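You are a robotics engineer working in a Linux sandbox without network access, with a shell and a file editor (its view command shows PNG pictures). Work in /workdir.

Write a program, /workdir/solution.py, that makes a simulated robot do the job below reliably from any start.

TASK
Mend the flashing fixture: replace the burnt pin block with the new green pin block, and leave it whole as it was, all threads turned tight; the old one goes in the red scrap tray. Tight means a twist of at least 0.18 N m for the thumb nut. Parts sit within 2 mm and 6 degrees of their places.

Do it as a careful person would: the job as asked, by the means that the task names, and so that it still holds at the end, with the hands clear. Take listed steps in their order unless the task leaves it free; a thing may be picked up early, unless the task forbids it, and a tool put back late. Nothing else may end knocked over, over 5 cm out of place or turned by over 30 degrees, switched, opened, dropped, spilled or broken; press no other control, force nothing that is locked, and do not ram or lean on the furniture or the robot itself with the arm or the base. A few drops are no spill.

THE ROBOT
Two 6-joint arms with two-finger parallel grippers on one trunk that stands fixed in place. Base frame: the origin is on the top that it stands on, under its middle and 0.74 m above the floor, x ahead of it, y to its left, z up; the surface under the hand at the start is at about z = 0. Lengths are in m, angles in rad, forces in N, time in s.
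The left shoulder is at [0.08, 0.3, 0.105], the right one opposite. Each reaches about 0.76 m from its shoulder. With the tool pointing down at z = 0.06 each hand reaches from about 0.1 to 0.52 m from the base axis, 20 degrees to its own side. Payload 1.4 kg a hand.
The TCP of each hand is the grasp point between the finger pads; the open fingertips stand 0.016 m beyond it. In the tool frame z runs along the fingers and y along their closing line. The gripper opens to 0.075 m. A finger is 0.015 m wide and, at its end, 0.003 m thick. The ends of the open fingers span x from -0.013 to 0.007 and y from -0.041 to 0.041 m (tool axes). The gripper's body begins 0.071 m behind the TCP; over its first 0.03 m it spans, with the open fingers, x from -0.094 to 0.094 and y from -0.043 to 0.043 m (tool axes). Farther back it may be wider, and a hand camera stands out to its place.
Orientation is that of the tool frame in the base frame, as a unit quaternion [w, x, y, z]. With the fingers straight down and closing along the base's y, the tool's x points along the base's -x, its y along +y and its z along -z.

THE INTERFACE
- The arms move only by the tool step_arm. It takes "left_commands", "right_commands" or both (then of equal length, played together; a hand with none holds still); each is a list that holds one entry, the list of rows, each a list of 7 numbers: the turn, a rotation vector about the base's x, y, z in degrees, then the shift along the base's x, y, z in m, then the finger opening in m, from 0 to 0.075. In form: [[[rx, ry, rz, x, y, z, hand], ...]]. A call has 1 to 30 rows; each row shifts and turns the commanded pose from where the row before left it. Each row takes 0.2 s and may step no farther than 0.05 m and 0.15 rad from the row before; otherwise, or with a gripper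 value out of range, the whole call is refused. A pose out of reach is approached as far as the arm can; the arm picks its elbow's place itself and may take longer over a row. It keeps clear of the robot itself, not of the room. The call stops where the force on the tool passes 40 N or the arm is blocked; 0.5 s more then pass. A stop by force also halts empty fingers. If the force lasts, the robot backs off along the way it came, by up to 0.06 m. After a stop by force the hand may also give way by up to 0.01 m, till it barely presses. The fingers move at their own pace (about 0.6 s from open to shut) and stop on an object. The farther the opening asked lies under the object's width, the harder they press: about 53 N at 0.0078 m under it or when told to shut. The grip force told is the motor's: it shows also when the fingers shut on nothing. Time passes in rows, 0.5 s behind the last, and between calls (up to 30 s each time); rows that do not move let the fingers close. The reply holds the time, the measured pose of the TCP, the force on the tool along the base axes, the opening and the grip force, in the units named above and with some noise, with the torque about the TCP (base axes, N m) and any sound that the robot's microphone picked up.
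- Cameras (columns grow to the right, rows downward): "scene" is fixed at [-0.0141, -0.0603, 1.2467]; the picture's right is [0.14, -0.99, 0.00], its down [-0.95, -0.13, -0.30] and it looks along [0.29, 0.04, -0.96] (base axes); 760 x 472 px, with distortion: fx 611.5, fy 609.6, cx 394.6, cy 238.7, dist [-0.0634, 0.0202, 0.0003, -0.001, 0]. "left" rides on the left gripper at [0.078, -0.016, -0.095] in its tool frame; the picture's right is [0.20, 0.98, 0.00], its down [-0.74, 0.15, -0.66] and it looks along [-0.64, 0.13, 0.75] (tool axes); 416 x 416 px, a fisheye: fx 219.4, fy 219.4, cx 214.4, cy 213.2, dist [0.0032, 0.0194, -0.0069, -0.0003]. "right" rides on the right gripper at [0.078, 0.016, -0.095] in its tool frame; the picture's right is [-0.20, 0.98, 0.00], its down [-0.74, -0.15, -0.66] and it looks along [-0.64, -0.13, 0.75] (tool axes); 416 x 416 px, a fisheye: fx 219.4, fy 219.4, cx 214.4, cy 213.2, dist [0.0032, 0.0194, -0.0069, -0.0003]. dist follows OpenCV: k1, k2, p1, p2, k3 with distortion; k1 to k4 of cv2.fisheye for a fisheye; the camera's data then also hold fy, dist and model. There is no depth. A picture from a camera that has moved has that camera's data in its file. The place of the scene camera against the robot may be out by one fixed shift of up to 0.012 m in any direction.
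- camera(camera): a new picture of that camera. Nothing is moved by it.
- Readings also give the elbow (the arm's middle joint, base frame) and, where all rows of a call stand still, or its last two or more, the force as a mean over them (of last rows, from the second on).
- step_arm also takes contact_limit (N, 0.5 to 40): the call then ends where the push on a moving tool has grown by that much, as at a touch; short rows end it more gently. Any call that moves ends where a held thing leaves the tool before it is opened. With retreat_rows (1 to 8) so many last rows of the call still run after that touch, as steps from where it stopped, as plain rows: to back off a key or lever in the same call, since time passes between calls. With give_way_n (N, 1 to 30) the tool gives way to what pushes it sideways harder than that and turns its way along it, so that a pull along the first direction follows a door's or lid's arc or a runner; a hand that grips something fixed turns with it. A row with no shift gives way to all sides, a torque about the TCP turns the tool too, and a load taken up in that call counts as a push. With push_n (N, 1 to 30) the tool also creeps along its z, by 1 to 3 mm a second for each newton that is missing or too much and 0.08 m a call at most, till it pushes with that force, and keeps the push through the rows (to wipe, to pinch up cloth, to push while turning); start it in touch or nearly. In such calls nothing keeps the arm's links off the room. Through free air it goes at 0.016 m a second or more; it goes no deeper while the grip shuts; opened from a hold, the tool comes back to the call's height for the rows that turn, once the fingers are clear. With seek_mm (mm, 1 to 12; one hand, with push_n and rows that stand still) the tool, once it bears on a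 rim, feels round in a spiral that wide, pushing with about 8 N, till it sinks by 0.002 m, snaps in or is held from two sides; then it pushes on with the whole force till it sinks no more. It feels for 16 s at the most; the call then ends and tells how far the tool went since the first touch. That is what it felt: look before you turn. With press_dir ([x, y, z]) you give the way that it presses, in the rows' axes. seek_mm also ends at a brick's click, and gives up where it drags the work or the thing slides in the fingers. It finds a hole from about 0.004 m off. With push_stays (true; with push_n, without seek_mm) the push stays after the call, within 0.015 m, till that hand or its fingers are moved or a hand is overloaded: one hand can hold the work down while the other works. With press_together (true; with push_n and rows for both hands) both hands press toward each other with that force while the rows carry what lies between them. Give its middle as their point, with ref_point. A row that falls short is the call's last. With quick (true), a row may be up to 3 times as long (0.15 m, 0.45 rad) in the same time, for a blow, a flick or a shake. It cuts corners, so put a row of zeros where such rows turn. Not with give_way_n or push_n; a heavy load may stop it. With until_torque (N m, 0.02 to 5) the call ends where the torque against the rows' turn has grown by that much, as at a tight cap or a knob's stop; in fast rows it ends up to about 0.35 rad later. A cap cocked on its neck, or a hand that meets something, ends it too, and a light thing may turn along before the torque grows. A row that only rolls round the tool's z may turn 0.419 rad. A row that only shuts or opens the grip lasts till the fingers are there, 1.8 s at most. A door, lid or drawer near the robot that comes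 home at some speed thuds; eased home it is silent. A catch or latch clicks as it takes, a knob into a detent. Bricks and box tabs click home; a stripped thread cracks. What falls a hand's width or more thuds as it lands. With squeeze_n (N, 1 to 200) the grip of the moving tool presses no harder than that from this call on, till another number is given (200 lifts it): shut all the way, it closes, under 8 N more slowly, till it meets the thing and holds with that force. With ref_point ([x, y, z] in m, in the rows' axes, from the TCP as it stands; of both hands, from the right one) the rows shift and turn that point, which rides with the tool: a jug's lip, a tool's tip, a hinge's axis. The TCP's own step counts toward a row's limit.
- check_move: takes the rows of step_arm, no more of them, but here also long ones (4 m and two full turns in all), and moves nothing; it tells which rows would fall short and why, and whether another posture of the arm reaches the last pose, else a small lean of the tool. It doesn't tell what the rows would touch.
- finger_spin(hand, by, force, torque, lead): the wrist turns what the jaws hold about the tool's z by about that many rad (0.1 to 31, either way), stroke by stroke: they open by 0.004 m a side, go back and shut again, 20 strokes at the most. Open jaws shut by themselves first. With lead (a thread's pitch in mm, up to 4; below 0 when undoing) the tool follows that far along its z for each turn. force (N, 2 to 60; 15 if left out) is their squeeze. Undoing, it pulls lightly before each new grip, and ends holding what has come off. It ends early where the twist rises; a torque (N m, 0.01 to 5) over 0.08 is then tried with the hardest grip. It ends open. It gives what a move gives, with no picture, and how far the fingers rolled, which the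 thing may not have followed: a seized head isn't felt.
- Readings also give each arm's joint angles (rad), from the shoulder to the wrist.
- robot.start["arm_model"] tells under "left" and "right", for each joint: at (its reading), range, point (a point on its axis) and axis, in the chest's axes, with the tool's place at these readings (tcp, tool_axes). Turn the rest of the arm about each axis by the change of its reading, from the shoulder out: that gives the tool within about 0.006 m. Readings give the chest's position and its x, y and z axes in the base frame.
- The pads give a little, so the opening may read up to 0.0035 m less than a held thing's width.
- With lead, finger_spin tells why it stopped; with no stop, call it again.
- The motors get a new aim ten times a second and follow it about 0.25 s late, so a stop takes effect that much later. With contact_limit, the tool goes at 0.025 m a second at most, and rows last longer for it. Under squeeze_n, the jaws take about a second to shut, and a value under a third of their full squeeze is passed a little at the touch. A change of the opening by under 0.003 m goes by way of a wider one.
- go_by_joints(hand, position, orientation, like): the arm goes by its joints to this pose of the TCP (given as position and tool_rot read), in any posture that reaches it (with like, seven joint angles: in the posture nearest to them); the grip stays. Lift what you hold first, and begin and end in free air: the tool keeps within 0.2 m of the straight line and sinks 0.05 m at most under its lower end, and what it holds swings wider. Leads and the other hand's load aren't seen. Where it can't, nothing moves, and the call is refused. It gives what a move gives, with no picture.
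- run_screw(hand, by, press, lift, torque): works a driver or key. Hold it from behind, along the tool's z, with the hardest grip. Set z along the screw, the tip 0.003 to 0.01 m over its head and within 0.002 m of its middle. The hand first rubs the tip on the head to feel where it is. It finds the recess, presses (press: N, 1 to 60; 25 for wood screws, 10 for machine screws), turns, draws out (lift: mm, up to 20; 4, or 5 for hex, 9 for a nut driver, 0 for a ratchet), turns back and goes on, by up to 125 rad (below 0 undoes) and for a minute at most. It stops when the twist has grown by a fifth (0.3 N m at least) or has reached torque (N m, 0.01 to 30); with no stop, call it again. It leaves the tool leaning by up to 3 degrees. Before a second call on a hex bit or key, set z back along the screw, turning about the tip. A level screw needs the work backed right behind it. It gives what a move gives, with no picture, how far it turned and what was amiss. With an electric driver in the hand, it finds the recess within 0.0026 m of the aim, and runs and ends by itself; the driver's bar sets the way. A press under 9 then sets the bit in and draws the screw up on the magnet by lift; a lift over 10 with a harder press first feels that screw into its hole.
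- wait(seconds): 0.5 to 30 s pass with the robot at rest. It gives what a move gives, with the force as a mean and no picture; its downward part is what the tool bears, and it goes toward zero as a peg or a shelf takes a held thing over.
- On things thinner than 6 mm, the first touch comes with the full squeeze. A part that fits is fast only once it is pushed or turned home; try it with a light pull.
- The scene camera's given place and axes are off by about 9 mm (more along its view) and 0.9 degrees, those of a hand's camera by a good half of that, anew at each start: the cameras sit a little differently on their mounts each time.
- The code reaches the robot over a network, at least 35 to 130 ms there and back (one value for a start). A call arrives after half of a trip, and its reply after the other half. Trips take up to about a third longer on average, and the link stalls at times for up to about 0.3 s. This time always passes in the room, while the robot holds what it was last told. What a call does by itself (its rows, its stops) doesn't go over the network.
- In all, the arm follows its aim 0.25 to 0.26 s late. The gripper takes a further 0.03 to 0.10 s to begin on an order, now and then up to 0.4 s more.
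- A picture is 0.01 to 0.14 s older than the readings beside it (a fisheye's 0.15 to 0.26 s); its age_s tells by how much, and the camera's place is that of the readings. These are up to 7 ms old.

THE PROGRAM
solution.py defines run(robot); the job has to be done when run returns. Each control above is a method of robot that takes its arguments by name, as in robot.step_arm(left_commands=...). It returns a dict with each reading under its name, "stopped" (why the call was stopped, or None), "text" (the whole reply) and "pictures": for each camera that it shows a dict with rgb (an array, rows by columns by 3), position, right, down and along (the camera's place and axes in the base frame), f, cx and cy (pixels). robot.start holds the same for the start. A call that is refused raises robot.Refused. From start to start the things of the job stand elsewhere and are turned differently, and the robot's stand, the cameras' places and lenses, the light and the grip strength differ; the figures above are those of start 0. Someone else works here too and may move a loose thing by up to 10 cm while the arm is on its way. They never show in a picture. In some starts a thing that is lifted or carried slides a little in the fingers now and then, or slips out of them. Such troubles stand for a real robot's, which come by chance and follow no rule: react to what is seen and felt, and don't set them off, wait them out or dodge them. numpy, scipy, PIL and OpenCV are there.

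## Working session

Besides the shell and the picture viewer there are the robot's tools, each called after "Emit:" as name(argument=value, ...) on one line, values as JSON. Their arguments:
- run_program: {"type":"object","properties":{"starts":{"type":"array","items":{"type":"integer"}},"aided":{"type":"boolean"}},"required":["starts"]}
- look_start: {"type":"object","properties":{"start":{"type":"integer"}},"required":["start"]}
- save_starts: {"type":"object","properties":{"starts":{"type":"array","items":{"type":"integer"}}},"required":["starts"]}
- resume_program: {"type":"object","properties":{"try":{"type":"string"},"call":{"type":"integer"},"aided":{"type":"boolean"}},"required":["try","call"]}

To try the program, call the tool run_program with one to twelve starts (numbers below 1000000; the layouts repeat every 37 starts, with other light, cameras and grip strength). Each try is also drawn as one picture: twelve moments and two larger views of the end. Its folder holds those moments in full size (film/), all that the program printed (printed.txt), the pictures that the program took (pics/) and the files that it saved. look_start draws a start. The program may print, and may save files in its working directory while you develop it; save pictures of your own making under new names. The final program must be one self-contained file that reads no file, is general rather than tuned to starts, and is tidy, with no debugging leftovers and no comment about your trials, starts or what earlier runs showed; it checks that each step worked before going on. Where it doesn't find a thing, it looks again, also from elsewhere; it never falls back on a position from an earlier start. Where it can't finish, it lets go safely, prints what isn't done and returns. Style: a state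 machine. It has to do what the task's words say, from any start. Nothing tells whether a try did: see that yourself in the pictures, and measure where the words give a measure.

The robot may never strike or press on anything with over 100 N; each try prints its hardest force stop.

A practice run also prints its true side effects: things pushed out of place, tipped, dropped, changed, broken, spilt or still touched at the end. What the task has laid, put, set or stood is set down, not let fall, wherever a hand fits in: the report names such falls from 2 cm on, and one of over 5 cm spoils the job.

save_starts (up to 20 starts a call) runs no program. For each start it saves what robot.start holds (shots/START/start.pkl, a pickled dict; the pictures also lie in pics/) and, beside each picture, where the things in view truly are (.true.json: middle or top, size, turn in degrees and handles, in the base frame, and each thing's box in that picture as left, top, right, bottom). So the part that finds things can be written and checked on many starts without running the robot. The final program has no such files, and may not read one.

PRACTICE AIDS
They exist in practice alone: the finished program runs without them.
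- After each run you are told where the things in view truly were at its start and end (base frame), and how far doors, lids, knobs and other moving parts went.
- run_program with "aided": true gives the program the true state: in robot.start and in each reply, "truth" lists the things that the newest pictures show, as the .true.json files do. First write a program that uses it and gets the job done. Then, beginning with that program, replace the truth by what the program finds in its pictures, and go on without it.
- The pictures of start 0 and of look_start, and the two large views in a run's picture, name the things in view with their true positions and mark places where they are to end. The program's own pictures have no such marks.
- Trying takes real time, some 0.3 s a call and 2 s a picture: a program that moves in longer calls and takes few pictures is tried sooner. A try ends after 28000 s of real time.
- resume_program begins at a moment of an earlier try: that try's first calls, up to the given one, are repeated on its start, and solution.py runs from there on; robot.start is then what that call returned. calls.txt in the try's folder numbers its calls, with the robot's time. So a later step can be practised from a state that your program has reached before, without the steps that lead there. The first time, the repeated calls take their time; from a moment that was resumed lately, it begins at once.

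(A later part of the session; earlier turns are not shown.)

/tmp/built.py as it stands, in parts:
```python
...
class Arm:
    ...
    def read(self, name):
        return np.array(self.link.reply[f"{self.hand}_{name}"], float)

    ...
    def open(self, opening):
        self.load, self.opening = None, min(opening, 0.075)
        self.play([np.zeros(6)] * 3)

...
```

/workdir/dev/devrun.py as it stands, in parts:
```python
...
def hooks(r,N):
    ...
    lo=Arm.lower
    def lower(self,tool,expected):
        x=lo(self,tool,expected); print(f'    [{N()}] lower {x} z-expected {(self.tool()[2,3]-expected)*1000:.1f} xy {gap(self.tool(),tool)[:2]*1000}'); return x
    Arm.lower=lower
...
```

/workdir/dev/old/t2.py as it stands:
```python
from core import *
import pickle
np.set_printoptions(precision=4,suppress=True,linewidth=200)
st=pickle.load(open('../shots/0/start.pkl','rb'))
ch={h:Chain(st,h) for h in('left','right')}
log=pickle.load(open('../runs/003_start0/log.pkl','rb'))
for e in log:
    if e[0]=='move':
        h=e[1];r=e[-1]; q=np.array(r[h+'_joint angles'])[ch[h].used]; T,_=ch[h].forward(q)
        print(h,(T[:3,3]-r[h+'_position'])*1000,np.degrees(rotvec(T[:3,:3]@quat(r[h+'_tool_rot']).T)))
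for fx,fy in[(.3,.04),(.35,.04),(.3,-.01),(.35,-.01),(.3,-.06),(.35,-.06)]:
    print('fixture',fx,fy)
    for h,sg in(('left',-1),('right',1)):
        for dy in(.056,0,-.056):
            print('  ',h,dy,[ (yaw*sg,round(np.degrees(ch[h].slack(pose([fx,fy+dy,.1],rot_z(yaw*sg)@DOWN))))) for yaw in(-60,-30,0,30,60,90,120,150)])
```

```bash
cd /workdir/dev/src; cat e_bench.py f_plan.py
```

```text
# ---------------------------------------------------------------- the bench

class Thing:
    """Something on the bench, and its frame as last seen."""

    def __init__(self, name, shape, period):
        self.name, self.shape = name, shape
        self.period = period * DEG  # the turn after which it looks the same; 0 if it is round
        self.frame, self.seated = None, False
        self.points = shape_points(shape)
        self.size = np.ptp(self.points, axis=0)
        self.top = self.points[:, 2].max()


# A way to take a part: the tool's frame in the part's, the width there and the opening to come down with.
# Grips that differ only in their lean are of one kind. A makeshift serves only to move it to a free spot.
Grip = namedtuple("Grip", "tool width opening kind makeshift")


def grips(places, width, opening, turns, leans=(0,), makeshift=False):
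    """Grips with the fingertips at each of the places, and the tool turned and leaning by these degrees."""
    return [Grip(tool_at(place + UP * FINGER_NEAR * abs(lean) * DEG, turn * DEG, lean * DEG) @ pose(-UP * FINGER_REACH),
                 width, opening, (place, turn), makeshift) for place in places for turn in turns for lean in leans]


class Part(Thing):
    """A piece of the fixture.

    seat is its foot in the fixture's frame, entry the foot's height where it first meets the fixture.
    """

    def __init__(self, name, shape, period, seat, entry, ways, squeeze=40):
        super().__init__(name, shape, period)
        self.seat, self.entry, self.grips, self.squeeze = pose(seat), entry, ways, squeeze
        self.spot = None  # a place on the mat that is kept free for it
        self.tight = True  # only a nut can be loose


class Nut(Part):
    """A thumb nut. Its seat is where the thread begins; screwed home, its foot is at HOME."""

    HOME, PITCH, WIDTH = 0.059, 0.001, 0.0256

    def __init__(self, name, y):
        super().__init__(name, NUT, 0, (0, y, 0.065), STUD_TOP,
                         grips([(0, 0, 0.006)], self.WIDTH, 0.046, range(0, 360, 30)))


class Bench:
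    """What lies where. The fixture as the scene camera sees it anchors all frames."""

    LABEL = np.array([[x, y, 0.015] for x in (-0.0175, -0.0165) for y in np.linspace(-0.0155, -0.0095, 7)])
    TRAY_FLOOR = 0.004
    LEVELS = (0, 0.018, 0.033, 0.04, 0.059)  # the mat and the tops of base, block, plate and bridge
    # How a thing may lie on the mat, in its seat, and elsewhere on the fixture.
    LEVEL, FLAT, TILTED = spread(6, 6, 1.5, 1, 1, 15), spread(2, 2, 0.2, 0.3, 0.3, 15), spread(4, 4, 3, 4, 4, 15)

    def __init__(self):
        block = (90, (0, 0, 0.018), 0.022, grips([(0, 0, 0.0095)], 0.042, 0.062, (0, 90, 180, 270), (0, -10, 10, -20, 20)))
        self.old = Part("burnt pin block", OLD_BLOCK, *block)
        self.new = Part("green pin block", NEW_BLOCK, *block)
        self.plate = Part("nest plate", PLATE, 180, (0, 0, 0.034), STUD_TOP,
                          grips([(0, 0, 0.0008)], 0.05, 0.07, (90, 270), (0, -6, 6))
                          + grips([(x, 0, 0.0008) for x in (-0.021, 0.021)], 0.008, 0.024, (90, 270), makeshift=True))
        self.board = Part("reference board", BOARD, 360, (0, 0, 0.037), 0.04,
                          grips([(-0.003, 0, 0.0037)], 0.023, 0.05, (90, 270), (0, -4, 4)), squeeze=20)
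        self.bridge = Part("red bridge", BRIDGE, 180, (0, 0, 0.04), STUD_TOP,
                           grips([(0, 0, 0.008)], 0.022, 0.042, (90, 270), (0, -8, 8))
                           + grips([(0, y, 0.008) for y in (-0.05, 0.05)], 0.022, 0.034, (90, 270), makeshift=True))
        self.nuts = [Nut("left thumb nut", STUD_Y), Nut("right thumb nut", -STUD_Y)]
        self.base, self.tray = Thing("base", BASE, 180), Thing("scrap tray", TRAY, 90)
        self.stack = [self.plate, self.board, self.bridge, *self.nuts]  # over the pin block, from the bottom up
        self.scrapped = self.label_read = False
        self.bare = np.zeros(BENCH_CELLS.shape[:2], bool)

    def seat_of(self, part):
        return self.base.frame @ part.seat

    def goals(self, part):
        """The frames that the part may end in."""
        frame = raised(self.tray.frame, self.TRAY_FLOOR) if part is self.old else self.seat_of(part)
        turns = range(0, 360, 30) if part is self.old or part in self.nuts else [0]
        return [frame @ flat_pose(0, 0, 0, turn * DEG) for turn in turns]

    def due(self):
        """The parts that still need work, in order: down to the burnt block, then up again."""
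        if self.old.seated or self.at_seat(self.old, self.old.frame):
            return [part for part in self.stack[::-1] if self.on_fixture(part.frame)] + [self.old]
        return [self.old] * (not self.scrapped) + [part for part in (self.new, *self.stack)
                                                   if not (part.seated and part.tight)]

    def things(self, *but):
        """All that is known to lie about, as (shape, frame)."""
        return [(thing.shape, thing.frame) for thing in (self.base, self.old, self.new, self.tray, *self.stack)
                if thing.frame is not None and thing not in but]

    def landmarks(self):
        return [self.base] + [part for part in (self.plate, self.bridge) if part.seated]

    def on_fixture(self, frame):
        return (np.abs(apply(inv(self.base.frame), frame[:3, 3])[:2]) < BASE[0].hi[:2]).all()

    def at_seat(self, part, frame):
        """Whether the part, at this frame, lies in its seat or very near it."""
        return norm(gap(frame, self.seat_of(part))[:3]) < 0.008

    def headroom(self, part, frame):
        """How far the part has to be lifted from this frame to come clear."""
        return max(0.012, (part.entry + 0.004 - frame[2, 3]) * self.on_fixture(frame))

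    # Finding things in pictures

    def find_fixture(self, picture):
        """Place the assembled fixture; tells whether it was found."""
        places = {part: flat_pose(*part.seat[:2, 3], Nut.HOME if part in self.nuts else part.seat[2, 3])
                  for part in (self.old, *self.stack)}
        parts = [(BASE, np.eye(4))] + [(part.shape, places[part]) for part in (self.plate, self.bridge, *self.nuts)]
        found = [search(picture, flat_pose(*middle[:2]), parts, 0.024, np.arange(-9, 10, 3) * DEG, grain=0.003)
                 for middle in blobs(picture, "red", 0.055, 8e-4, 6e-3)]
        score, frame = max(found, key=lambda x: x[0], default=(0, None))
        if score < 0.45:
            return False
        fit = Fit(picture, lambda step: inv(picture.camera) @ moved(frame, step),
                  spread(5, 5, 0.01, 0.01, 0.01, 3), parts, reaches=(3, 2, 2))
        self.base.frame = levelled(moved(frame, fit.step), 0)
        for part, place in places.items():
            part.frame, part.seated = self.base.frame @ place, True
        return True

    def fit(self, picture, thing, frame, prior):
        """How well the picture shows the thing near this frame, from 0 to 1, and its frame there."""
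        parts, others = [(thing.shape, np.eye(4))], self.things(thing) + picture.carried

        def guess():
            yaws = np.arange(-9, 10, 3) * DEG if thing.period else [0]
            return gap(search(picture, frame, parts, 0.012, yaws, others)[1], frame)

        fit = best_fit(picture, lambda step: inv(picture.camera) @ moved(frame, step), prior, parts,
                       [(shape, inv(frame) @ at) for shape, at in others], guess)
        return fit.quality * (fit.count >= 20), moved(frame, fit.step)

    def discover(self, picture, thing, level=0.0):
        """Where the thing seems to lie, on the mat or on this level of the fixture; or None."""
        parts, others = [(thing.shape, np.eye(4))], self.things(thing) + picture.carried
        mark = thing.shape[0]
        area = np.prod(np.ptp(mark.samples[0], axis=0)[:2])
        grain = 0.002 if area < 0.0015 else 0.003
        yaws = np.arange(-thing.period / 2, thing.period / 2 + 1e-6, 3.2 * grain / norm(thing.size[:2]))
        last = 0.0 if thing.frame is None else yaw_of(thing.frame)
        frames = [flat_pose(*middle[:2], level, last)
                  for middle in blobs(picture, mark.hue, level + 0.7 * thing.top, 0.2 * area, 3 * area, others)]
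        found = [search(picture, frame, parts, 0.012 + 0.12 * thing.size.max(), yaws, others, grain)
                 for frame in frames
                 if (self.on_fixture(frame) if level else frame[0, 3] < self.base.frame[0, 3] + 0.17)]
        score, frame = max(found, key=lambda x: x[0], default=(0, None))
        return frame if score > 0.35 else None

    def locate(self, picture, thing):
        """Update where a loose thing lies: about where it was, or else anywhere; tells whether it shows."""
        def best_of(frames):
            return max((self.fit(picture, thing, frame, self.TILTED if frame[2, 3] > 0.01 else self.LEVEL)
                        for frame in frames if frame is not None), key=lambda x: x[0], default=(0, None))

        quality, frame = best_of(self.resting(thing))
        if isinstance(thing, Part) and quality and norm(gap(frame, self.seat_of(thing))[:2]) < 0.006:
            flat, seated = self.fit(picture, thing, levelled(frame, thing.seat[2, 3]), self.FLAT)
            if flat > min(quality - 0.1, 0.75):
                quality, frame = flat, seated
        if quality < 0.75:
            levels = self.LEVELS if isinstance(thing, Part) else [0]
            better, elsewhere = best_of(self.discover(picture, thing, level) for level in levels)
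            if better > max(quality + 0.1, 0.6):
                quality, frame = better, elsewhere
                self.label_read &= thing is not self.new
        if quality < 0.6:
            return False
        thing.frame = frame if frame[2, 3] > 0.01 else levelled(frame, self.floor(thing, frame))
        if thing is self.new and not self.label_read and norm(picture.camera[:3, 3] - frame[:3, 3]) < 0.22:
            self.read_label(picture)
        if thing is self.old:
            self.scrapped = thing.frame[2, 3] == self.TRAY_FLOOR
        return True

    def floor(self, thing, frame):
        """The height of the tray's floor if the thing lies over it, else that of the mat."""
        if thing is self.tray or self.tray.frame is None:
            return 0.0
        return self.TRAY_FLOOR * (np.abs(apply(inv(self.tray.frame), frame[:3, 3])[:2]) < 0.04).all()

    def resting(self, thing):
        """Frames in which the thing may have come to rest from where it last was."""
        frame = thing.frame
        if frame is None:
            return []
        if thing is self.tray or not self.on_fixture(frame):
            return [levelled(frame, self.floor(thing, frame))]
        seat = levelled(frame, thing.seat[2, 3])
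        return [seat, frame] if norm(gap(seat, self.seat_of(thing))[:2]) < 0.006 else [frame]

    def shows_seated(self, picture, part):
        """Whether the picture shows the part lying flat in its seat."""
        quality, frame = self.fit(picture, part, self.seat_of(part), self.FLAT)
        off = gap(frame, self.seat_of(part))
        askew = self.fit(picture, part, frame, self.TILTED)[0]
        return quality > max(0.6, askew - 0.12) and norm(off[:2]) < 0.002 and (abs(off[5]) < 4 * DEG or not part.period)

    def read_label(self, picture):
        """Turn the green block's frame so that its label lies where the seated block's belongs."""
        frames = [self.new.frame @ flat_pose(0, 0, 0, k * np.pi / 2) for k in range(4)]
        pixels = picture.where(np.array([apply(turned, self.LABEL) for turned in frames]))
        colours = sample(picture.image, pixels).mean(1)
        whiteness = np.where(picture.sees(pixels).all(1), colours[:, 0] / (colours[:, 1] + 0.05), np.nan)
        shown = np.sort(whiteness[~np.isnan(whiteness)])
        if len(shown) >= 3 and shown[-1] > shown[-2] + 0.12:
            self.new.frame, self.label_read = frames[np.nanargmax(whiteness)], True

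    # Room on the mat

    def note_mat(self, picture):
        seen, bare = bare_cells(picture, self.things())
        self.bare[seen] = bare[seen]

    def note_strays(self, picture):
        """Mark where something has come to lie on the mat."""
        self.bare &= ~coloured_cells(picture, self.things() + picture.carried)

    def room(self, part):
        """For each cell, how far it lies from all that is in the part's way."""
        taken = self.things(part) + [(other.shape, other.spot) for other in self.stack
                                     if other.spot is not None and other is not part]
        free = cv2.morphologyEx(self.bare.astype(np.uint8), cv2.MORPH_CLOSE, np.ones((2, 2)))
        for shape, frame in taken:
            corners = (apply(frame, shape_points(shape)) - BENCH_CELLS[0, 0])[:, 1::-1] / CELL
            cv2.fillConvexPoly(free, cv2.convexHull(np.round(corners).astype(np.int32)), 0)
        free[BENCH_CELLS[..., 0] < 0.1] = 0
        return cv2.distanceTransform(free, cv2.DIST_L2, 5) * CELL

    @staticmethod
    def room_at(room, part, places, yaw):
        """The least room round the part at each of these places."""
        points = places[:, None] + apply(flat_pose(0, 0, 0, yaw), part.points[::3])
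        return sample(room, (points - BENCH_CELLS[0, 0])[..., 1::-1] / CELL).min(1)

    def is_free(self, part, spot):
        return self.room_at(self.room(part), part, spot[None, :3, 3], yaw_of(spot))[0] > 0.01

    def free_spots(self, part):
        """Frames on bare mat with room for the part and the fingers, the handiest first."""
        middle, room, places = self.base.frame[:3, 3], self.room(part), BENCH_CELLS[::7, ::7].reshape(-1, 3)
        places = places[norm(places - middle) < 0.27]
        spots = []
        for turn in np.arange(-180, 180, 30) * DEG:
            yaw = yaw_of(self.base.frame) + turn
            margin = self.room_at(room, part, places, yaw)
            cost = (norm(places - middle) + 8 * np.maximum(0.026 - margin, 0) + 0.015 * abs(turn)
                    + 0.5 * np.maximum(places[:, 0] - middle[0], 0))
            spots += [(cost[k], *places[k, :2], yaw) for k in np.flatnonzero(margin > 0.014)]
        return [flat_pose(x, y, 0, yaw) for _, x, y, yaw in sorted(spots)]

    def overreach(self, points):
        """How far the points go behind the mat, where the card leans, or towards the camera's pole."""
        behind = points[:, 0] - self.base.frame[0, 3] - 0.13 - 0.7 * points[:, 2]
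        return max(0.0, behind.max(), 0.075 - norm(points[:, :2] - POLE).min())


# ---------------------------------------------------------------- planning

Hold = namedtuple("Hold", "effort arm grip")


class Planner:
    """Chooses arms, grips, parking spots and routes."""

    def __init__(self, bench, arms):
        self.bench, self.arms = bench, arms
        self.failures = Counter()  # by part, arm and kind of grip, where the part now lies

    def effort(self, arm, grip, part, frame):
        """How awkward it is to hold the part like this at that frame; infinite if it cannot be done."""
        bench, tool, seated = self.bench, frame @ grip.tool, self.bench.at_seat(part, frame)
        across = -arm.side * tool[1, 3]  # towards the other arm
        if across > 0.11 or (seated and grip.makeshift):
            return np.inf
        slack = arm.slack(raised(tool, bench.headroom(part, frame)))
        if slack < -2 * DEG or arm.slack(tool) < DEG:
            return np.inf
        points = apply(tool, hand_points(grip.opening))
        room = 0.012 if seated else min(clearance(points, bench.things(part)), 0.012)
        if room < 0.002:
            return np.inf
        return (np.exp(1 - slack / (4 * DEG)) + tilt_of(tool[:3, :3] @ DOWN) / (15 * DEG) + 0.012 / room - 1
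                + 100 * bench.overreach(points) + 20 * max(across - 0.07, 0))

    def holds(self, part, frames):
        """Each arm and grip with its least effort over these frames."""
        return [Hold(min(self.effort(arm, grip, part, frame) for frame in frames), arm, grip)
                for arm in self.arms for grip in part.grips]

    @staticmethod
    def easiest(holds, count=1):
        return sorted((hold for hold in holds if hold.effort < np.inf), key=lambda hold: hold.effort)[:count]

    def choose_hold(self, part, to_goal):
        """How to take the part: with a grip that also serves at its goal if there is one."""
        here = self.holds(part, [part.frame])
        there = self.holds(part, self.bench.goals(part)) if to_goal else here
        relay = 3 + min(b.effort for b in there)
        found = self.easiest(a._replace(effort=a.effort + (relay if a.grip.makeshift else min(b.effort, relay))
                                        + 2.5 * self.failures[part, a.arm, a.grip.kind]) for a, b in zip(here, there))
        if not found:
            raise Trouble(f"no hand can take the {part.name} to where it has to go")
        return found[0]

    def choose_goal(self, arm, grip, part):
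        """The goal frame for the part in this grip, or None if it had better be taken afresh."""
        goals = self.bench.goals(part)
        efforts = [self.effort(arm, grip, part, goal) for goal in goals]
        if min(efforts) < 4 or min(efforts) < 4 + min(hold.effort for hold in self.holds(part, goals)):
            return goals[np.argmin(efforts)]
        return None

    def choose_spot(self, arm, grip, part):
        """A free spot where this grip can put the part down, and from which it can be taken on."""
        onward = self.easiest(self.holds(part, self.bench.goals(part)), 6)
        kept = [part.spot] if part.spot is not None and self.bench.is_free(part, part.spot) else []
        best = (np.inf, None)
        for spot in (kept + self.bench.free_spots(part))[:1500]:
            effort = self.effort(arm, grip, part, spot)
            if effort < best[0]:
                effort += min((hold.effort - onward[0].effort + self.effort(hold.arm, hold.grip, part, spot)
                               for hold in onward), default=np.inf)
                best = min(best, (effort, spot), key=lambda x: x[0])
            if best[0] < 1.5:
                break
        if best[1] is None:
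            raise Trouble(f"there is no room to put the {part.name} down")
        return best[1]

    def spinner(self, nut):
        """The arm that best reaches the nut through a whole stroke."""
        place = (self.bench.seat_of(nut) @ nut.grips[0].tool)[:3, 3]
        return max(self.arms, key=lambda arm: arm.slack(tool_at(place, arm.chain.bearing(place))))

    def route(self, arm, goal):
        """Tool frames from where the arm is to the goal: up, across as low as is clear, and down."""
        start, others = arm.tool(), self.bench.things()
        points = hand_points(max(arm.opening, float(arm.read("opening"))))
        if arm.load:
            points = np.vstack([points, apply(arm.hold, arm.load.points)])
        for height in np.arange(max(start[2, 3], goal[2, 3]), 0.2, 0.008):
            over = [raised(frame, height - frame[2, 3]) for frame in (start, goal)]
            across = arm.path(*over)
            swept = np.vstack([apply(frame, points) for frame in across])
            if swept[:, 2].min() > 0.033 and clearance(swept[swept[:, 2] < 0.1], others) > 0.014:
                return arm.path(start, over[0])[1:] + across[1:] + arm.path(over[1], goal)[1:]
        raise Trouble(f"the {arm.hand} arm has no clear way")
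```

```bash
cd /workdir/dev/src; cat g_job.py
```

```text
# ---------------------------------------------------------------- the job

class Job:
    """The state machine. Each state does one step, checks it and returns the next state."""

    # Places to look from: x and y from the fixture, the height and the turn. y and turn are the left arm's.
    VIEWS = [(-0.06, 0.11, 0.125, -30), (0.02, 0.05, 0.125, 0), (0.0, 0.03, 0.12, -80)]
    MORE_VIEWS = [(0.04, 0.18, 0.14, 0), (-0.1, 0.2, 0.14, -30), (-0.1, 0.02, 0.14, -90), (0.03, 0.26, 0.14, 60)]
    PATIENCE = 10  # troubles with one part before giving up
    REPEATS = 30  # of one state with one part before giving up
    SWING = 100 * DEG  # of the wrist, to either side
    TIGHT = 0.35  # N m as read, the wrist's friction included

    def __init__(self, robot):
        self.link, self.bench = Link(robot), Bench()
        self.arms = [Arm(self.link, "left"), Arm(self.link, "right")]
        self.planner = Planner(self.bench, self.arms)
        self.arm = self.arms[0]  # the one at work; the other waits at home
        self.part = self.grip = None
        self.troubles, self.visits = Counter(), Counter()

    def run(self):
        state = self.begin
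        while state:
            state = self.advance(state)

    def advance(self, state):
        self.visits[state.__name__, self.part] += 1
        try:
            following = state()
        except Trouble as trouble:
            print(f"{state.__name__}, {self.part.name if self.part else 'bench'}: {trouble}")
            self.troubles[self.part] += 1
            if state in (self.pick, self.grasp):
                self.planner.failures[self.part, self.arm, self.grip.kind] += 1
            following = self.recover
        stuck = self.troubles[self.part] >= self.PATIENCE or max(self.visits.values()) >= self.REPEATS
        return self.give_up if stuck and following else following

    # What the states share

    def use(self, arm):
        if arm is not self.arm:
            self.travel(self.arm.home)
            self.arm = arm

    def travel(self, goal):
        self.arm.move(*self.planner.route(self.arm, goal))

    def rise(self, height):
        """Go straight up, gently."""
        tool = self.arm.tool()
        self.arm.move(*self.arm.path(tool, raised(tool, height))[1:], pace=0.008)

    def view(self, arm, x, y, z, turn):
        self.use(arm)
        self.travel(self.bench.base.frame @ tool_at((x, y * arm.side, z), turn * arm.side * DEG))

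    def look(self):
        """A picture from the working hand; it also tells where the hand and its load truly are."""
        arm, marks = self.arm, self.bench.landmarks()
        picture = arm.look()
        if arm.load and not arm.find_hold(picture):
            print(f"the {arm.load.name} does not show clearly in the fingers")
        picture.carried = arm.carried()
        picture.oriented = arm.take_bearings(picture, [(mark.shape, mark.frame) for mark in marks],
                                             self.bench.things(*marks) + picture.carried).good
        picture.carried = arm.carried()
        return picture

    def sight(self, part):
        """Look at a part that the hand is near; tells whether both are placed."""
        picture = self.look()
        if part.seated:
            return picture.oriented
        if not self.bench.locate(picture, part):
            return False
        if not self.bench.on_fixture(part.frame):
            self.arm.take_bearings(picture, [(part.shape, part.frame)], self.bench.things(part))
        return True

    def line_up(self, goal):
        """Bring the tool onto the frame that goal() gives, by looking and correcting."""
        for _ in range(4):
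            self.arm.settle(goal())
            oriented = self.look().oriented
            error = gap(goal(), self.arm.tool())
            if oriented and norm(error[:2]) < 0.0009 and abs(error[2]) < 0.0015 and abs(error[5]) < 0.6 * DEG:
                return
        if not oriented:
            raise Trouble("the fixture does not show")

    def hunt(self, thing):
        """Look for a thing from all round, first with the hand at work."""
        arms = [self.arm] if self.arm.load else sorted(self.arms, key=lambda arm: arm is not self.arm)
        for views in (self.VIEWS, self.MORE_VIEWS):
            for arm in arms:
                for view in views:
                    self.view(arm, *view)
                    if self.bench.locate(self.look(), thing) and (thing is not self.bench.new or self.bench.label_read):
                        return
        raise Trouble(f"the {thing.name} was not found")

    def nut_height(self, nut):
        """Look how high the nut sits on its stud; where it does not show, the height reckoned from its turns."""
        picture = self.look()
        quality, frame = self.bench.fit(picture, nut, nut.frame, spread(0.3, 0.3, 3, 0.5, 0.5, 0.1))
        return frame[2, 3] if quality > 0.6 and picture.oriented else nut.frame[2, 3]

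    def on_nut(self, nut, turn):
        """The tool frame for gripping the nut with the wrist turned by so much."""
        place = nut.frame[:3, 3] + nut.grips[0].tool[:3, 3]
        return tool_at(place, self.arm.chain.bearing(place) + turn)

    def wind_up(self, nut, turn):
        """Bring the open fingers round the nut with the wrist turned by so much."""
        arm, tool = self.arm, self.on_nut(nut, turn)
        arm.opening = nut.grips[0].opening
        if norm(gap(tool, arm.tool())[:3]) > 0.01:
            self.travel(raised(tool, 0.025))
            self.look()
            arm.move(*arm.path(arm.tool(), tool)[1:], pace=0.008)
            if not self.look().oriented:
                raise Trouble("the fixture does not show")
        else:
            arm.roll(tool_at(tool[:3, 3], arm.chain.heading(arm.tool())), tool)
        arm.settle(arm.path(arm.tool(), tool)[-1], 0.002)

    def stroke(self, nut, sense, squeeze):
        """Turn the nut by one swing of the wrist, down the thread if sense is 1 and up if it is -1."""
        arm, start = self.arm, self.on_nut(nut, sense * self.SWING)
        self.wind_up(nut, sense * self.SWING)
        nut.frame = raised(nut.frame, -sense * self.SWING / np.pi * nut.PITCH)
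        arm.opening = 0.0
        arm.roll(start, self.on_nut(nut, -sense * self.SWING), squeeze_n=squeeze)
        if abs(arm.read("opening") - nut.WIDTH) > 0.004:
            raise Trouble("the fingers have lost it")

    def feel(self, tool, height):
        """Touch the level that lies this far under the fingertips' place, and go up from there."""
        arm, level = self.arm, raised(tool, -height)
        arm.lower(raised(level, -0.005), level[2, 3] + 0.0025)
        touched = arm.tool()[2, 3]
        if touched > level[2, 3] + 0.006:
            raise Trouble("the hand meets something on the way down")
        if height > 0.002:
            arm.settle(raised(tool, touched - level[2, 3] + 0.0008))
        else:
            arm.move(arm.sink_to(touched + 0.001))

    def lift(self):
        """Draw the part that the fingers are shut on clear; tells whether it came. If not, they let go."""
        arm, part, grip, tool = self.arm, self.part, self.grip, self.arm.tool()
        step = gap(inv(tool) @ part.frame, inv(grip.tool)) * [1, 0, 1, 0, 1, 0]
        arm.take(part, grip, moved(inv(grip.tool), step))
        seated, part.seated = part.seated, False
        if not arm.draw(raised(tool, self.bench.headroom(part, part.frame))):
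            arm.move(tool, pace=0.008)
            part.seated = seated
            arm.open(grip.opening)
            return False
        part.frame = None
        self.planner.failures.clear()
        self.look()
        return True

    def set_down(self, frame):
        """Lower the load onto this frame, which lies just below, and let go."""
        arm, part = self.arm, self.arm.load
        tool = frame @ inv(arm.hold)
        if not arm.lower(raised(tool, -0.01), tool[2, 3] + 0.004):
            raise Trouble("it met nothing to rest on")
        if arm.tool()[2, 3] > tool[2, 3] + 0.007:
            raise Trouble("it met something on the way down")
        part.frame = levelled(arm.tool() @ arm.hold, frame[2, 3])
        arm.release()
        self.rise(0.04)

    # States

    def begin(self):
        """Find the fixture in the scene camera's picture or, failing that, from the hands."""
        bench, picture = self.bench, Picture(self.link.shot("scene"))
        others = [(arm, y) for y in (0.15, 0.05) for arm in self.arms]
        while not bench.find_fixture(picture):
            if not others:
                raise Trouble("the fixture was not found")
            arm, y = others.pop(0)
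            self.use(arm)
            self.travel(tool_at((0.3, y * arm.side, 0.14), 0))
            picture = arm.look()
        for thing in (bench.tray, bench.new):
            thing.frame = bench.discover(picture, thing)
        return self.survey

    def survey(self):
        """Look round with both hands for the tray, the green block and room for the parts."""
        bench = self.bench
        for arm in self.arms:
            mounted = False
            for view in self.VIEWS:
                self.view(arm, *view)
                mounted = mounted or arm.find_mount()
                picture = self.look()
                if picture.oriented:
                    for thing in (bench.tray, bench.new):
                        if thing.frame is None or norm(thing.frame[:2, 3] - picture.camera[:2, 3]) < 0.15:
                            bench.locate(picture, thing)
                    bench.note_mat(picture)
            if not mounted:
                raise Trouble(f"the {arm.hand} fingers do not show clearly")
        return self.allot

    def allot(self):
        """Keep the handiest room on the mat for the parts that are hardest to place."""
        for thing in (self.bench.tray, self.bench.new):
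            if thing.frame is None:
                self.hunt(thing)
        for part in (self.bench.plate, self.bench.bridge, self.bench.board):
            hold = self.planner.choose_hold(part, False)
            part.spot = self.planner.choose_spot(hold.arm, hold.grip, part)
        return self.choose

    def choose(self):
        """Pick the next part to work on, and the arm for it."""
        bench, due = self.bench, self.bench.due()
        if not due:
            return self.inspect
        part = self.part = due[0]
        if part in bench.nuts and part.seated:
            self.use(self.planner.spinner(part))
            return self.screw if bench.scrapped else self.unscrew
        _, arm, self.grip = self.planner.choose_hold(part, bench.scrapped or part is bench.old)
        self.use(arm)
        return self.pick

    def unscrew(self):
        """Turn the nut till it has climbed to the end of its thread, and lift it off."""
        nut = self.part
        nut.tight = False
        self.stroke(nut, -1, nut.squeeze)
        while nut.frame[2, 3] < nut.seat[2, 3]:
            self.stroke(nut, -1, nut.squeeze)
        nut.frame = self.bench.seat_of(nut)
        self.grip = nut.grips[0]._replace(tool=inv(nut.frame) @ self.on_nut(nut, self.SWING))
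        if self.lift():
            return self.deliver
        nut.frame = levelled(nut.frame, min(self.nut_height(nut) + 0.001, nut.seat[2, 3]))
        return self.unscrew

    def pick(self):
        """Bring the open fingers down round the part."""
        arm, part, grip, bench = self.arm, self.part, self.grip, self.bench
        planned, nested = part.frame, part is bench.board and bench.at_seat(part, part.frame)
        arm.opening = grip.width + arm.SPARE if nested else grip.opening
        self.travel(raised(planned @ grip.tool, 0.045))
        if not self.sight(part):
            return self.find
        if part is bench.new and not bench.label_read:
            return self.find
        change = gap(part.frame, planned)
        if norm(change[:3]) > 0.015 or abs(change[5]) > 10 * DEG:
            return self.choose
        # For a thin part the height is felt out: on the board's own disc in the nest, else on the mat.
        ledge = BOARD[0].z1 if nested else 0.0 if part.top < 0.01 and part.frame[2, 3] == 0 else None
        tips = grip.tool[2, 3] - FINGER_REACH
        for height in (part.top - tips + 0.006, 0.0 if ledge is None else 0.002):
            arm.move(*arm.path(arm.tool(), raised(part.frame @ grip.tool, height))[1:], pace=0.008)
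            if not self.sight(part):
                raise Trouble("it does not show under the hand")
            arm.settle(raised(part.frame @ grip.tool, height))
        if ledge is not None:
            self.feel(part.frame @ grip.tool, part.grips[0].tool[2, 3] - FINGER_REACH - ledge)
        return self.grasp

    def grasp(self):
        """Shut the fingers, a little higher if they catch on something wider, and lift the part."""
        arm, part, wide = self.arm, self.part, self.arm.opening
        for _ in range(3):
            excess = arm.shut(part.squeeze) - self.grip.width
            if -0.004 < excess < 0.002:
                break
            arm.open(wide)
            if excess < 0:
                raise Trouble("the fingers have missed it")
            arm.settle(raised(arm.tool(), 0.0015))
        else:
            raise Trouble("the fingers do not get to its sides")
        if self.lift():
            return self.deliver
        if part in self.bench.nuts and self.bench.at_seat(part, part.frame):
            part.frame, part.seated = self.bench.seat_of(part), True
        raise Trouble("it does not come away")

    def deliver(self):
        """Decide where the load goes."""
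        arm, part = self.arm, self.part
        if not self.bench.scrapped and part is not self.bench.old:
            return self.park
        if self.planner.choose_goal(arm, arm.present_grip(), part) is None:
            return self.park
        return self.discard if part is self.bench.old else self.seat

    def park(self):
        """Put the load down on bare mat."""
        arm, part, bench = self.arm, self.part, self.bench
        part.spot = self.planner.choose_spot(arm, arm.present_grip(), part)
        self.travel(raised(part.spot, 0.035) @ inv(arm.hold))
        bench.note_strays(self.look())
        if not bench.is_free(part, part.spot):
            raise Trouble("the spot is taken")
        arm.move(*arm.path(arm.tool(), raised(part.spot, 0.008) @ inv(arm.hold))[1:], pace=0.008)
        self.set_down(part.spot)
        part.spot = None
        return self.check

    def discard(self):
        """Put the burnt block down in the tray."""
        arm, bench = self.arm, self.bench
        for height in (0.06, 0.035):
            goal = self.planner.choose_goal(arm, arm.present_grip(), bench.old)
            if goal is None:
                return self.park
            self.travel(raised(goal, height) @ inv(arm.hold))
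            if not bench.locate(self.look(), bench.tray):
                self.hunt(bench.tray)
                return self.deliver
        goal = flat_pose(*bench.tray.frame[:2, 3], bench.TRAY_FLOOR, yaw_of(goal))
        if norm(gap(goal, arm.tool() @ arm.hold)[:2]) > 0.012:
            raise Trouble("the tray has moved")
        arm.move(*arm.path(arm.tool(), raised(goal, 0.008) @ inv(arm.hold))[1:], pace=0.008)
        self.set_down(goal)
        return self.check

    def seat(self):
        """Put the load in its place in the fixture, and see that it is all the way down."""
        arm, part, bench = self.arm, self.part, self.bench
        goal = self.planner.choose_goal(arm, arm.present_grip(), part)
        if goal is None:
            return self.park
        over = raised(goal, part.entry + 0.004 - goal[2, 3])
        self.travel(raised(over, 0.012) @ inv(arm.hold))
        self.look()
        self.line_up(lambda: over @ inv(arm.hold))
        for attempt in range(4):
            tool = goal @ inv(arm.hold)
            if attempt:
                arm.jiggle(tool)
            arm.lower(raised(tool, -0.008), tool[2, 3] + 0.002, most=7)
            self.look()
            off = gap(arm.tool() @ arm.hold, goal)
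            if off[2] < 0.002 and norm(off[:2]) < 0.0015 + 0.0004 * attempt:
                break
        else:
            raise Trouble(f"it stays {norm(off[:3]):.4f} m from its place")
        arm.release()
        part.frame = bench.seat_of(part)
        return self.verify

    def verify(self):
        """See that the part has stayed in its seat."""
        for _ in range(2):
            self.rise(0.03)
            picture = self.look()
            if picture.oriented and self.bench.shows_seated(picture, self.part):
                self.part.seated = True
                return self.choose
        raise Trouble("it does not sit in its place")

    def check(self):
        """See how the part that has left the fingers lies."""
        return self.choose if self.sight(self.part) else self.find

    def screw(self):
        """Run the nut down with a light grip, which slips before it could do harm."""
        nut = self.part
        while nut.frame[2, 3] > nut.HOME + 0.0003:
            self.stroke(nut, 1, 12)
        return self.tighten

    def tighten(self):
        """Turn the nut in small steps till it takes the torque, and see that it is down."""
        nut, arm = self.part, self.arm
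        for _ in range(4):
            self.wind_up(nut, self.SWING)
            nut.frame = levelled(nut.frame, max(self.nut_height(nut) - 0.0005, nut.HOME))
            if nut.frame[2, 3] > nut.HOME + 0.002:
                return self.screw
            if abs(arm.shut(60) - nut.WIDTH) > 0.004:
                raise Trouble("the fingers have missed it")
            turn, step = self.SWING, 6 * DEG
            while turn > -self.SWING:
                turn -= step
                arm.move(arm.reachable(self.on_nut(nut, turn)))
                torque = arm.read("ft_torque")[2]
                if torque > self.TIGHT:
                    arm.open(nut.grips[0].opening)
                    nut.frame, nut.tight = levelled(nut.frame, nut.HOME), True
                    self.rise(0.02)
                    return self.choose
                step = (5 if torque > 0.13 else 16) * DEG
        raise Trouble("it does not come tight")

    def find(self):
        """Look for a part that is not where it was."""
        self.hunt(self.part)
        return self.choose

    def inspect(self):
        """Look over the finished work."""
        bench = self.bench
        self.part = bench.old
        self.hunt(bench.tray)
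        if not bench.locate(self.look(), bench.old):
            self.hunt(bench.old)
        return self.choose if bench.due() else self.finish

    def recover(self):
        """Get clear of the work, and go on from how things stand."""
        arm, part = self.arm, self.part
        if not arm.load:
            arm.open(max(arm.opening, 0.035))
        if arm.tool()[2, 3] < 0.11:
            self.rise(0.025)
        if part is None:
            return self.begin if self.bench.base.frame is None else self.survey
        if arm.load:
            return self.deliver
        return self.choose if part.seated else self.check

    def give_up(self):
        """Put down what is held, draw back and tell what is left to do."""
        arm, bench = self.arm, self.bench
        with suppress(Trouble):
            if arm.load:
                self.park()
        with suppress(Trouble):
            if arm.load:
                arm.lower(arm.sink_to(FINGER_REACH), arm.tool()[2, 3])
        with suppress(Trouble):
            arm.open(max(arm.opening, 0.035))
            self.travel(arm.home)
        left = [f"the {part.name} is not {'in the tray' if part is bench.old else 'in its place'}"
                for part in (bench.old, bench.new, *bench.stack)
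                if not (bench.scrapped if part is bench.old else part.seated)]
        left += [f"the {nut.name} is not tight" for nut in bench.nuts if not nut.tight]
        print("Not done:", "; ".join(left) or "the last check")

    def finish(self):
        """Take the hand clear of the work."""
        self.travel(self.arm.home)
        print("Done: the green pin block is fitted, both nuts are tight and the burnt block is in the tray.")


def run(robot):
    Job(robot).run()
```

View /workdir/start0/pics/000_scene.png

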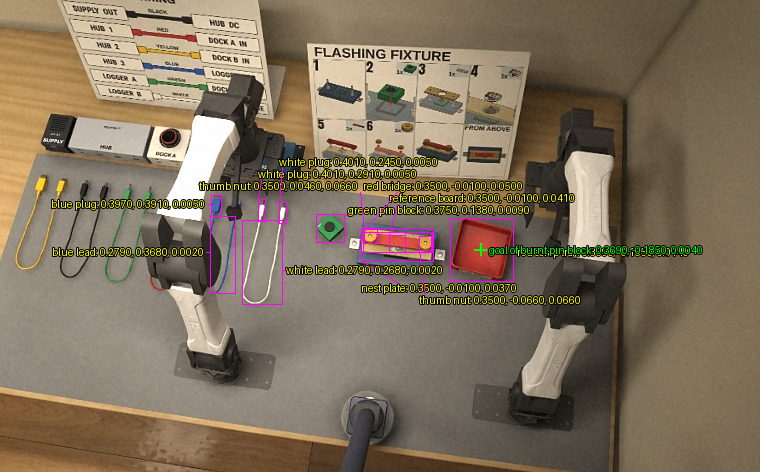

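```bash
cd /workdir/dev; python3 - <<'E'
s=open('devrun.py').read()
s=s.replace("def lower(self,tool,expected):\n        x=lo(self,tool,expected);","def lower(self,tool,expected,**k):\n        x=lo(self,tool,expected,**k);")
open('devrun.py','w').write(s)
E
cat t2.py; cat t7.py; cat t8.py; cat harness.py; cat lib.py; cat ed.py; nproc
```

```text
from lib import *
class R:
    class Refused(Exception): pass
ims=[]
for i in map(int,sys.argv[1:]):
    r=R(); r.start=pickle.load(open(f'../shots/{i}/start.pkl','rb')); job=Job(r); b=job.bench; t0=time.time()
    sc=Picture(r.start['pictures']['scene']); ok=b.find_fixture(sc); b.note_mat(sc); t=truths(i); off=b.base.frame[:3,3]-np.r_[t['nest plate']['centre'][:2],0]
    o=[]
    for th,n in((b.tray,'red scrap tray'),(b.new,'green pin block')):
        th.frame=b.discover(sc,th)
        o.append(None if th.frame is None else (((th.frame[:3,3]-off-t[n]['centre'])[:2]*1000).round() if n in t else '?'))
        if th.frame is None and n in t: th.frame=flat_pose(*(t[n]['centre']+off)[:2],0,t[n]['yaw']*DEG)
    for a in job.arms: a.state[6:9]=off
    t1=time.time()
    try:
        job.allot()
        o+=[(h.arm.hand[0],round(h.effort,1)) for p in(b.plate,b.board,b.bridge,*b.nuts) for h in [job.planner.choose_hold(p,False)]]
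        o+=[(h.arm.hand[0],round(h.effort,1)) for p in(b.old,b.new) for h in [job.planner.choose_hold(p,True)]]
    except Exception as e: o.append(repr(e))
    print(i,ok,*o,round(t1-t0,1),round(time.time()-t1,1))
    im=np.stack([b.bare*120]*3,-1).astype(np.uint8)
    for sh,fr in b.things()+[(p.shape,p.spot) for p in b.stack if p.spot is not None]:
        c=(apply(fr,shape_points(sh))-BENCH_CELLS[0,0])[:,1::-1]/CELL; cv2.polylines(im,[cv2.convexHull(np.round(c).astype(np.int32))],True,(255,200,0))
    ims.append(im[::-1,::-1])
sheet(ims,3)
"""seat checks offline"""
from lib import *
import lib,re
from harness import load_log
from t6 import tr
cases=[]
for run in sorted(glob.glob('../runs/017*')):
    log=load_log(run); looks={L['n']:L for L in pickle.load(open(run+'/looks.pkl','rb'))}
    F=np.array(tr(log[0][2],'nest plate')[0]['centre'])*[1,1,0]
    Ls=[l for l in open(run+'/printed.txt') if l.startswith('[')]
    for a,b in zip(Ls,Ls[1:]):
        w=b.split()
        name=' '.join(w[3:6]) if w[1]!='x' and ('nut' in b[:45] or 'block' in b[:45]) else ' '.join(w[3:5])
        if w[1]=='check' and ' seat ' in a or w[1]=='pick' and 'board' in name:
            n0=int(w[0][1:-1]); ns=[n for n in looks if n>n0][:1 if w[1]=='check' else 3]
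            for n in sorted(set(ns)):
                L=looks[n]; _,k,rep=log[n]; t=tr(rep,name)
                if t: cases.append((run[-7:],n,name,w[1],rep['pictures'][k['camera']],L,t,F))
pickle.dump(cases,open('/tmp/cases.pkl','wb')); print(len(cases))
from lib import *
import lib,collections
cases=pickle.load(open('/tmp/cases.pkl','rb')); b=Bench(); P={p.name:p for p in(b.new,*b.stack)}
FLAT=spread(2,2,0.2,0.3,0.3,4)
THIN=[Cylinder("white", 0.0175, 0.0027, 0.0028)]+BOARD[1:]
def test(want,shape,prior,show=False):
    E=[]
    for run,n,name,st,shot,L,t,F in cases:
        if want not in name: continue
        part=P[name]; p=Picture(shot); p.mask_hand(L['mount'],L['opening']); p.camera=L['camera']; b.base.frame=B=L['parts'][0][1]
        t=min(t,key=lambda x:norm(np.array(x['centre'])-F-part.seat[:3,3])); c=np.array(t['centre'])-F
        if norm(c[:2]-part.seat[:2,3])>.01: continue
        old=part.shape; part.shape=shape or old
        b.things=lambda *x:[(s,f) for s,f in list(L['parts'])+list(L['others']) if not(len(s)==len(old) and s[0].hue==old[0].hue and norm(f[:2,3]-b.seat_of(part)[:2,3])<.02)]
        q,f=b.fit(p,part,b.seat_of(part),prior); part.shape=old; g=gap(inv(B)@f,part.seat)
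        e=np.r_[(g[:2]+part.seat[:2,3]-c[:2])*1000,g[2]*1000,wrap(g[5]/DEG-90-t['yaw'],360)*(part.period>0),q]; E.append(e)
        if show and t['tilt']>1: print('   perched',run,n,c[:2]*1000,t['tilt'],'got',g[:3]*1000,g[3:]/DEG,round(q,2))
    E=np.array(E); print(want,len(E),'mean',E.mean(0),'sd',E.std(0),'max',np.abs(E).max(0)[:4],'minq',E[:,4].min().round(2))
for w in('green','plate','bridge','nut'):
    for pr in(Bench.TILTED,FLAT): test(w,None,pr)
test('board',None,FLAT); test('board',THIN,FLAT,1); test('board',THIN,Bench.TILTED,1)
"""Development wrapper: logs every call, and can replay a log."""
import pickle,os
def load_log(run):
    import glob,numpy as np
    from PIL import Image
    log=pickle.load(open(run+'/log.pkl','rb')); cams=[(k['camera'],r) for n,k,r in log if n=='camera']
    fs=sorted(glob.glob(run+'/pics/*.png'),key=lambda f:int(os.path.basename(f).split('_')[0])); fs=fs[len(fs)-len(cams):]
    for f,(c,r) in zip(fs,cams):
        assert f.endswith(c+'.png'),(f,c)
        if r['pictures'][c]['rgb'] is None: r['pictures'][c]['rgb']=np.asarray(Image.open(f).convert('RGB'))
    return log
class Logged:
    def __init__(s,robot):
        s.robot=robot; s.start=robot.start; s.Refused=robot.Refused; s.log=[('start',{},robot.start)]
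    def __getattr__(s,name):
        if name.startswith('__'): raise AttributeError(name)
        def f(**k):
            r=getattr(s.robot,name)(**k); q=r
            if name=='camera':
                q=dict(r,pictures={c:dict(p,rgb=None) for c,p in r['pictures'].items()})
            s.log.append((name,k,q)); return r
        return f
    def save(s): pickle.dump(s.log,open('log.pkl','wb'))
    def truth(s,name):
        for e in s.log[::-1]:
            t=e[-1].get('truth')
            if t:
                t=[x for x in (t['things'] if isinstance(t,dict) else t) if x['name']==name and 'centre' in x]
                if t: return t
    def dump(s,obj,name):
        class P(pickle.Pickler):
            def persistent_id(_,o): return 'robot' if o is s else None
        with open(name,'wb') as f: P(f).dump(obj)
    def load(s,name):
        class U(pickle.Unpickler):
            def persistent_load(_,p): return s
        return U(open(name,'rb')).load()
class Replay:
    """Plays a log back, whatever is asked."""
    class Refused(Exception): pass
    def __init__(s,path): s.log=load_log(os.path.dirname(path)); s.start=s.log[0][2]; s.i=0
    def __getattr__(s,name):
        if name.startswith('__'): raise AttributeError(name)
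        def f(**k):
            s.i+=1; assert s.log[s.i][0]==name,(s.i,name,s.log[s.i][0]); return s.log[s.i][2]
        return f
import glob,pickle,sys,time,json
from PIL import Image
SRC=''.join(open(f).read() for f in sorted(glob.glob('/workdir/dev/src/*.py')))
open('/tmp/built.py','w').write(SRC)
exec(compile(SRC,'/tmp/built.py','exec'))
np.set_printoptions(precision=2,suppress=True,linewidth=200)
def draw(pic,fits,S=2):
    im=cv2.resize(pic.rgb,None,fx=S,fy=S,interpolation=cv2.INTER_CUBIC)
    for f in fits:
        if hasattr(f,'pixels'):
            for p,g in zip(f.pixels,f.met): cv2.circle(im,tuple(np.round((p+.5)*S-.5).astype(int).tolist()),1,(0,255,0) if g else (255,0,255),-1)
    return im
def truths(i):
    d={}
    for c in('scene','left','right'):
        for x in json.load(open(f'/workdir/shots/{i}/pics/000_{c}.true.json'))['things']:
            if 'centre' in x: d[x['name']]=x
    return d
def topview(pic,frame,half,z,res=.0001):
    """base +x up, base +y left"""
    t=np.arange(half,-half,-res); g=np.stack(np.meshgrid(t,t,[z],indexing='ij'),-1)[:,:,0]
    px=pic.where(apply(frame,g)).astype(np.float32)
    im=cv2.remap(pic.rgb,px[...,0],px[...,1],cv2.INTER_CUBIC)
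    return im
def grid(im,half,step=.005):
    im=im.copy(); n=len(im)
    for v in np.arange(-20,21)*step:
        k=int(round((half-v)/(2*half)*n))
        if 0<=k<n: im[k,::6]=im[::6,k]=(255,0,0) if abs(v)<1e-9 else (0,255,255)
    return im
def sheet(ims,cols,out='/workdir/v/a.png'):
    h=max(i.shape[0] for i in ims); w=max(i.shape[1] for i in ims); W=np.zeros((h*((len(ims)+cols-1)//cols),w*cols,3),np.uint8)
    for k,i in enumerate(ims): W[h*(k//cols):h*(k//cols)+i.shape[0],w*(k%cols):w*(k%cols)+i.shape[1]]=i
    Image.fromarray(W).save(out)
def sub(f,a,b):
    f='/workdir/dev/src/'+[x for x in __import__('os').listdir('/workdir/dev/src') if x.startswith(f)][0]
    s=open(f).read(); assert s.count(a)==1,(f,s.count(a),a); open(f,'w').write(s.replace(a,b))
def cut(f,a,z,b):
    """replace from a up to (not including) z"""
    f='/workdir/dev/src/'+[x for x in __import__('os').listdir('/workdir/dev/src') if x.startswith(f)][0]
    s=open(f).read(); assert s.count(a)==1,(f,s.count(a),a); i=s.index(a); j=s.index(z,i+1) if z else len(s); open(f,'w').write(s[:i]+b+s[j:])
2
```

```bash
cd /workdir/dev; (timeout 560 python3 t2.py $(seq 0 13) > /tmp/o1.txt 2>&1 &  timeout 560 python3 t2.py $(seq 14 26) > /tmp/o2.txt 2>&1; wait); cat /tmp/o1.txt /tmp/o2.txt | sed 's/np.float64//g'
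```

```text
0 True [ 2. -0.] [-0.  0.] ('r', (1.0)) ('r', (0.3)) ('r', (1.3)) ('l', (0.2)) ('r', (0.1)) ('r', (0.1)) ('l', (0.2)) 1.6 4.6
1 True [ 1. -2.] [-1. -1.] ('l', (0.2)) ('l', (0.0)) ('l', (0.3)) ('l', (0.1)) ('r', (0.1)) ('r', (0.1)) ('l', (0.0)) 1.4 4.4
2 True ? [-4. -1.] ('r', (0.4)) ('r', (0.1)) ('r', (0.5)) ('l', (0.1)) ('r', (0.1)) ('r', (0.0)) ('l', (0.3)) 0.7 4.8
3 True [3. 3.] [ 2. -4.] ('l', (0.2)) ('l', (0.0)) ('l', (0.3)) ('l', (0.1)) ('r', (0.1)) ('r', (0.1)) ('l', (0.0)) 1.1 4.8
4 True [ 4. -5.] [1. 2.] ('r', (0.3)) ('r', (0.1)) ('r', (0.4)) ('r', (0.4)) ('r', (0.1)) ('r', (0.0)) ('l', (1.4)) 0.7 4.4
5 True [ 8. -7.] None ('l', (0.2)) ('l', (0.0)) ('l', (0.3)) ('l', (0.1)) ('r', (0.1)) ('r', (0.1)) ('l', (0.0)) 0.9 4.3
6 True [ 1. -5.] [-2.  1.] ('l', (0.5)) ('l', (0.1)) ('l', (0.8)) ('l', (0.1)) ('r', (0.3)) ('r', (0.6)) ('l', (0.0)) 1.1 4.7
7 True [ 2. -3.] [-3.  2.] ('r', (0.4)) ('r', (0.1)) ('r', (0.5)) ('l', (0.1)) ('r', (0.1)) ('r', (0.0)) ('r', (0.0)) 1.0 3.9
8 True [ 2. -3.] [-2. -1.] ('l', (0.2)) ('l', (0.0)) ('l', (0.3)) ('l', (0.1)) ('r', (0.1)) ('r', (0.1)) ('l', (0.0)) 1.1 5.3
9 True [-3.  2.] None ('l', (0.5)) ('l', (0.1)) ('l', (0.7)) ('l', (0.1)) ('r', (0.3)) ('r', (0.6)) ('l', (1.0)) 1.0 5.6
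10 True [ 2. -2.] [-0. -2.] ('l', (0.2)) ('l', (0.0)) ('l', (0.3)) ('l', (0.1)) ('r', (0.1)) ('r', (0.1)) ('l', (0.5)) 1.3 5.4
11 True [-2. -8.] [1. 0.] ('l', (0.5)) ('l', (0.1)) ('l', (0.7)) ('l', (0.1)) ('r', (0.3)) ('r', (0.6)) ('l', (0.0)) 1.8 7.0
12 True None [4. 4.] ('r', (1.0)) ('r', (0.3)) ('r', (1.3)) ('l', (0.2)) ('r', (0.1)) ('r', (0.1)) ('l', (0.2)) 1.7 5.8
13 True [3. 1.] [-0. -0.] ('l', (0.5)) ('l', (0.1)) ('l', (0.8)) ('l', (0.1)) ('r', (0.3)) ('r', (0.6)) ('l', (0.0)) 2.0 5.0
14 True [2. 1.] [1. 0.] ('l', (0.2)) ('l', (0.0)) ('l', (0.3)) ('l', (0.1)) ('r', (0.1)) ('r', (0.1)) ('r', (0.1)) 1.6 4.7
15 True [ 3. -4.] [-1.  1.] ('r', (1.0)) ('r', (0.3)) ('r', (1.3)) ('l', (0.2)) ('r', (0.1)) ('r', (0.1)) ('l', (0.2)) 1.3 4.6
16 True [ 4. -3.] [-1.  0.] ('r', (0.1)) ('r', (0.0)) ('r', (0.2)) ('r', (0.2)) ('r', (0.1)) ('r', (0.0)) ('l', (0.3)) 2.2 4.8
17 True [ 3. -4.] [-1. -3.] ('l', (0.2)) ('l', (0.0)) ('l', (0.3)) ('l', (0.1)) ('r', (0.1)) ('r', (0.1)) ('l', (0.0)) 1.1 4.3
18 True [-1. -4.] [4. 0.] ('r', (1.0)) ('r', (0.3)) ('r', (1.3)) ('l', (0.2)) ('r', (0.1)) ('r', (0.1)) ('l', (0.2)) 0.9 4.0
19 True [ 5. -9.] [-4.  0.] ('l', (0.2)) ('l', (0.0)) ('l', (0.3)) ('l', (0.1)) ('r', (0.1)) ('r', (0.1)) ('l', (0.0)) 0.9 5.8
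20 True [ 4. -6.] [1. 2.] ('l', (0.5)) ('l', (0.1)) ('l', (0.7)) ('l', (0.1)) ('r', (0.3)) ('r', (0.7)) ('l', (0.0)) 1.2 4.6
21 True [ 1. -1.] [ 1. -2.] ('r', (0.4)) ('r', (0.1)) ('r', (0.5)) ('l', (0.1)) ('r', (0.1)) ('r', (0.0)) ('r', (1.8)) 1.0 5.7
22 True [ 3. -4.] [-0. -1.] ('l', (0.2)) ('l', (0.0)) ('l', (0.3)) ('l', (0.1)) ('r', (0.1)) ('r', (0.1)) ('l', (0.0)) 1.1 4.7
23 True [ 4. -1.] [1. 1.] ('l', (0.2)) ('l', (0.0)) ('l', (0.3)) ('l', (0.1)) ('r', (0.1)) ('r', (0.1)) ('l', (1.3)) 1.9 6.1
24 True [ 2. -6.] [-3. -3.] ('r', (0.3)) ('r', (0.1)) ('r', (0.4)) ('r', (0.4)) ('r', (0.1)) ('r', (0.0)) ('r', (0.7)) 1.1 7.7
25 True [-0. -1.] None ('l', (0.2)) ('l', (0.0)) ('l', (0.3)) ('l', (0.1)) ('r', (0.1)) ('r', (0.1)) ('l', (0.0)) 1.7 6.0
26 True [ 5. -2.] [-3.  0.] ('l', (0.5)) ('l', (0.1)) ('l', (0.8)) ('l', (0.1)) ('r', (0.3)) ('r', (0.7)) ('l', (0.0)) 1.1 4.9
```

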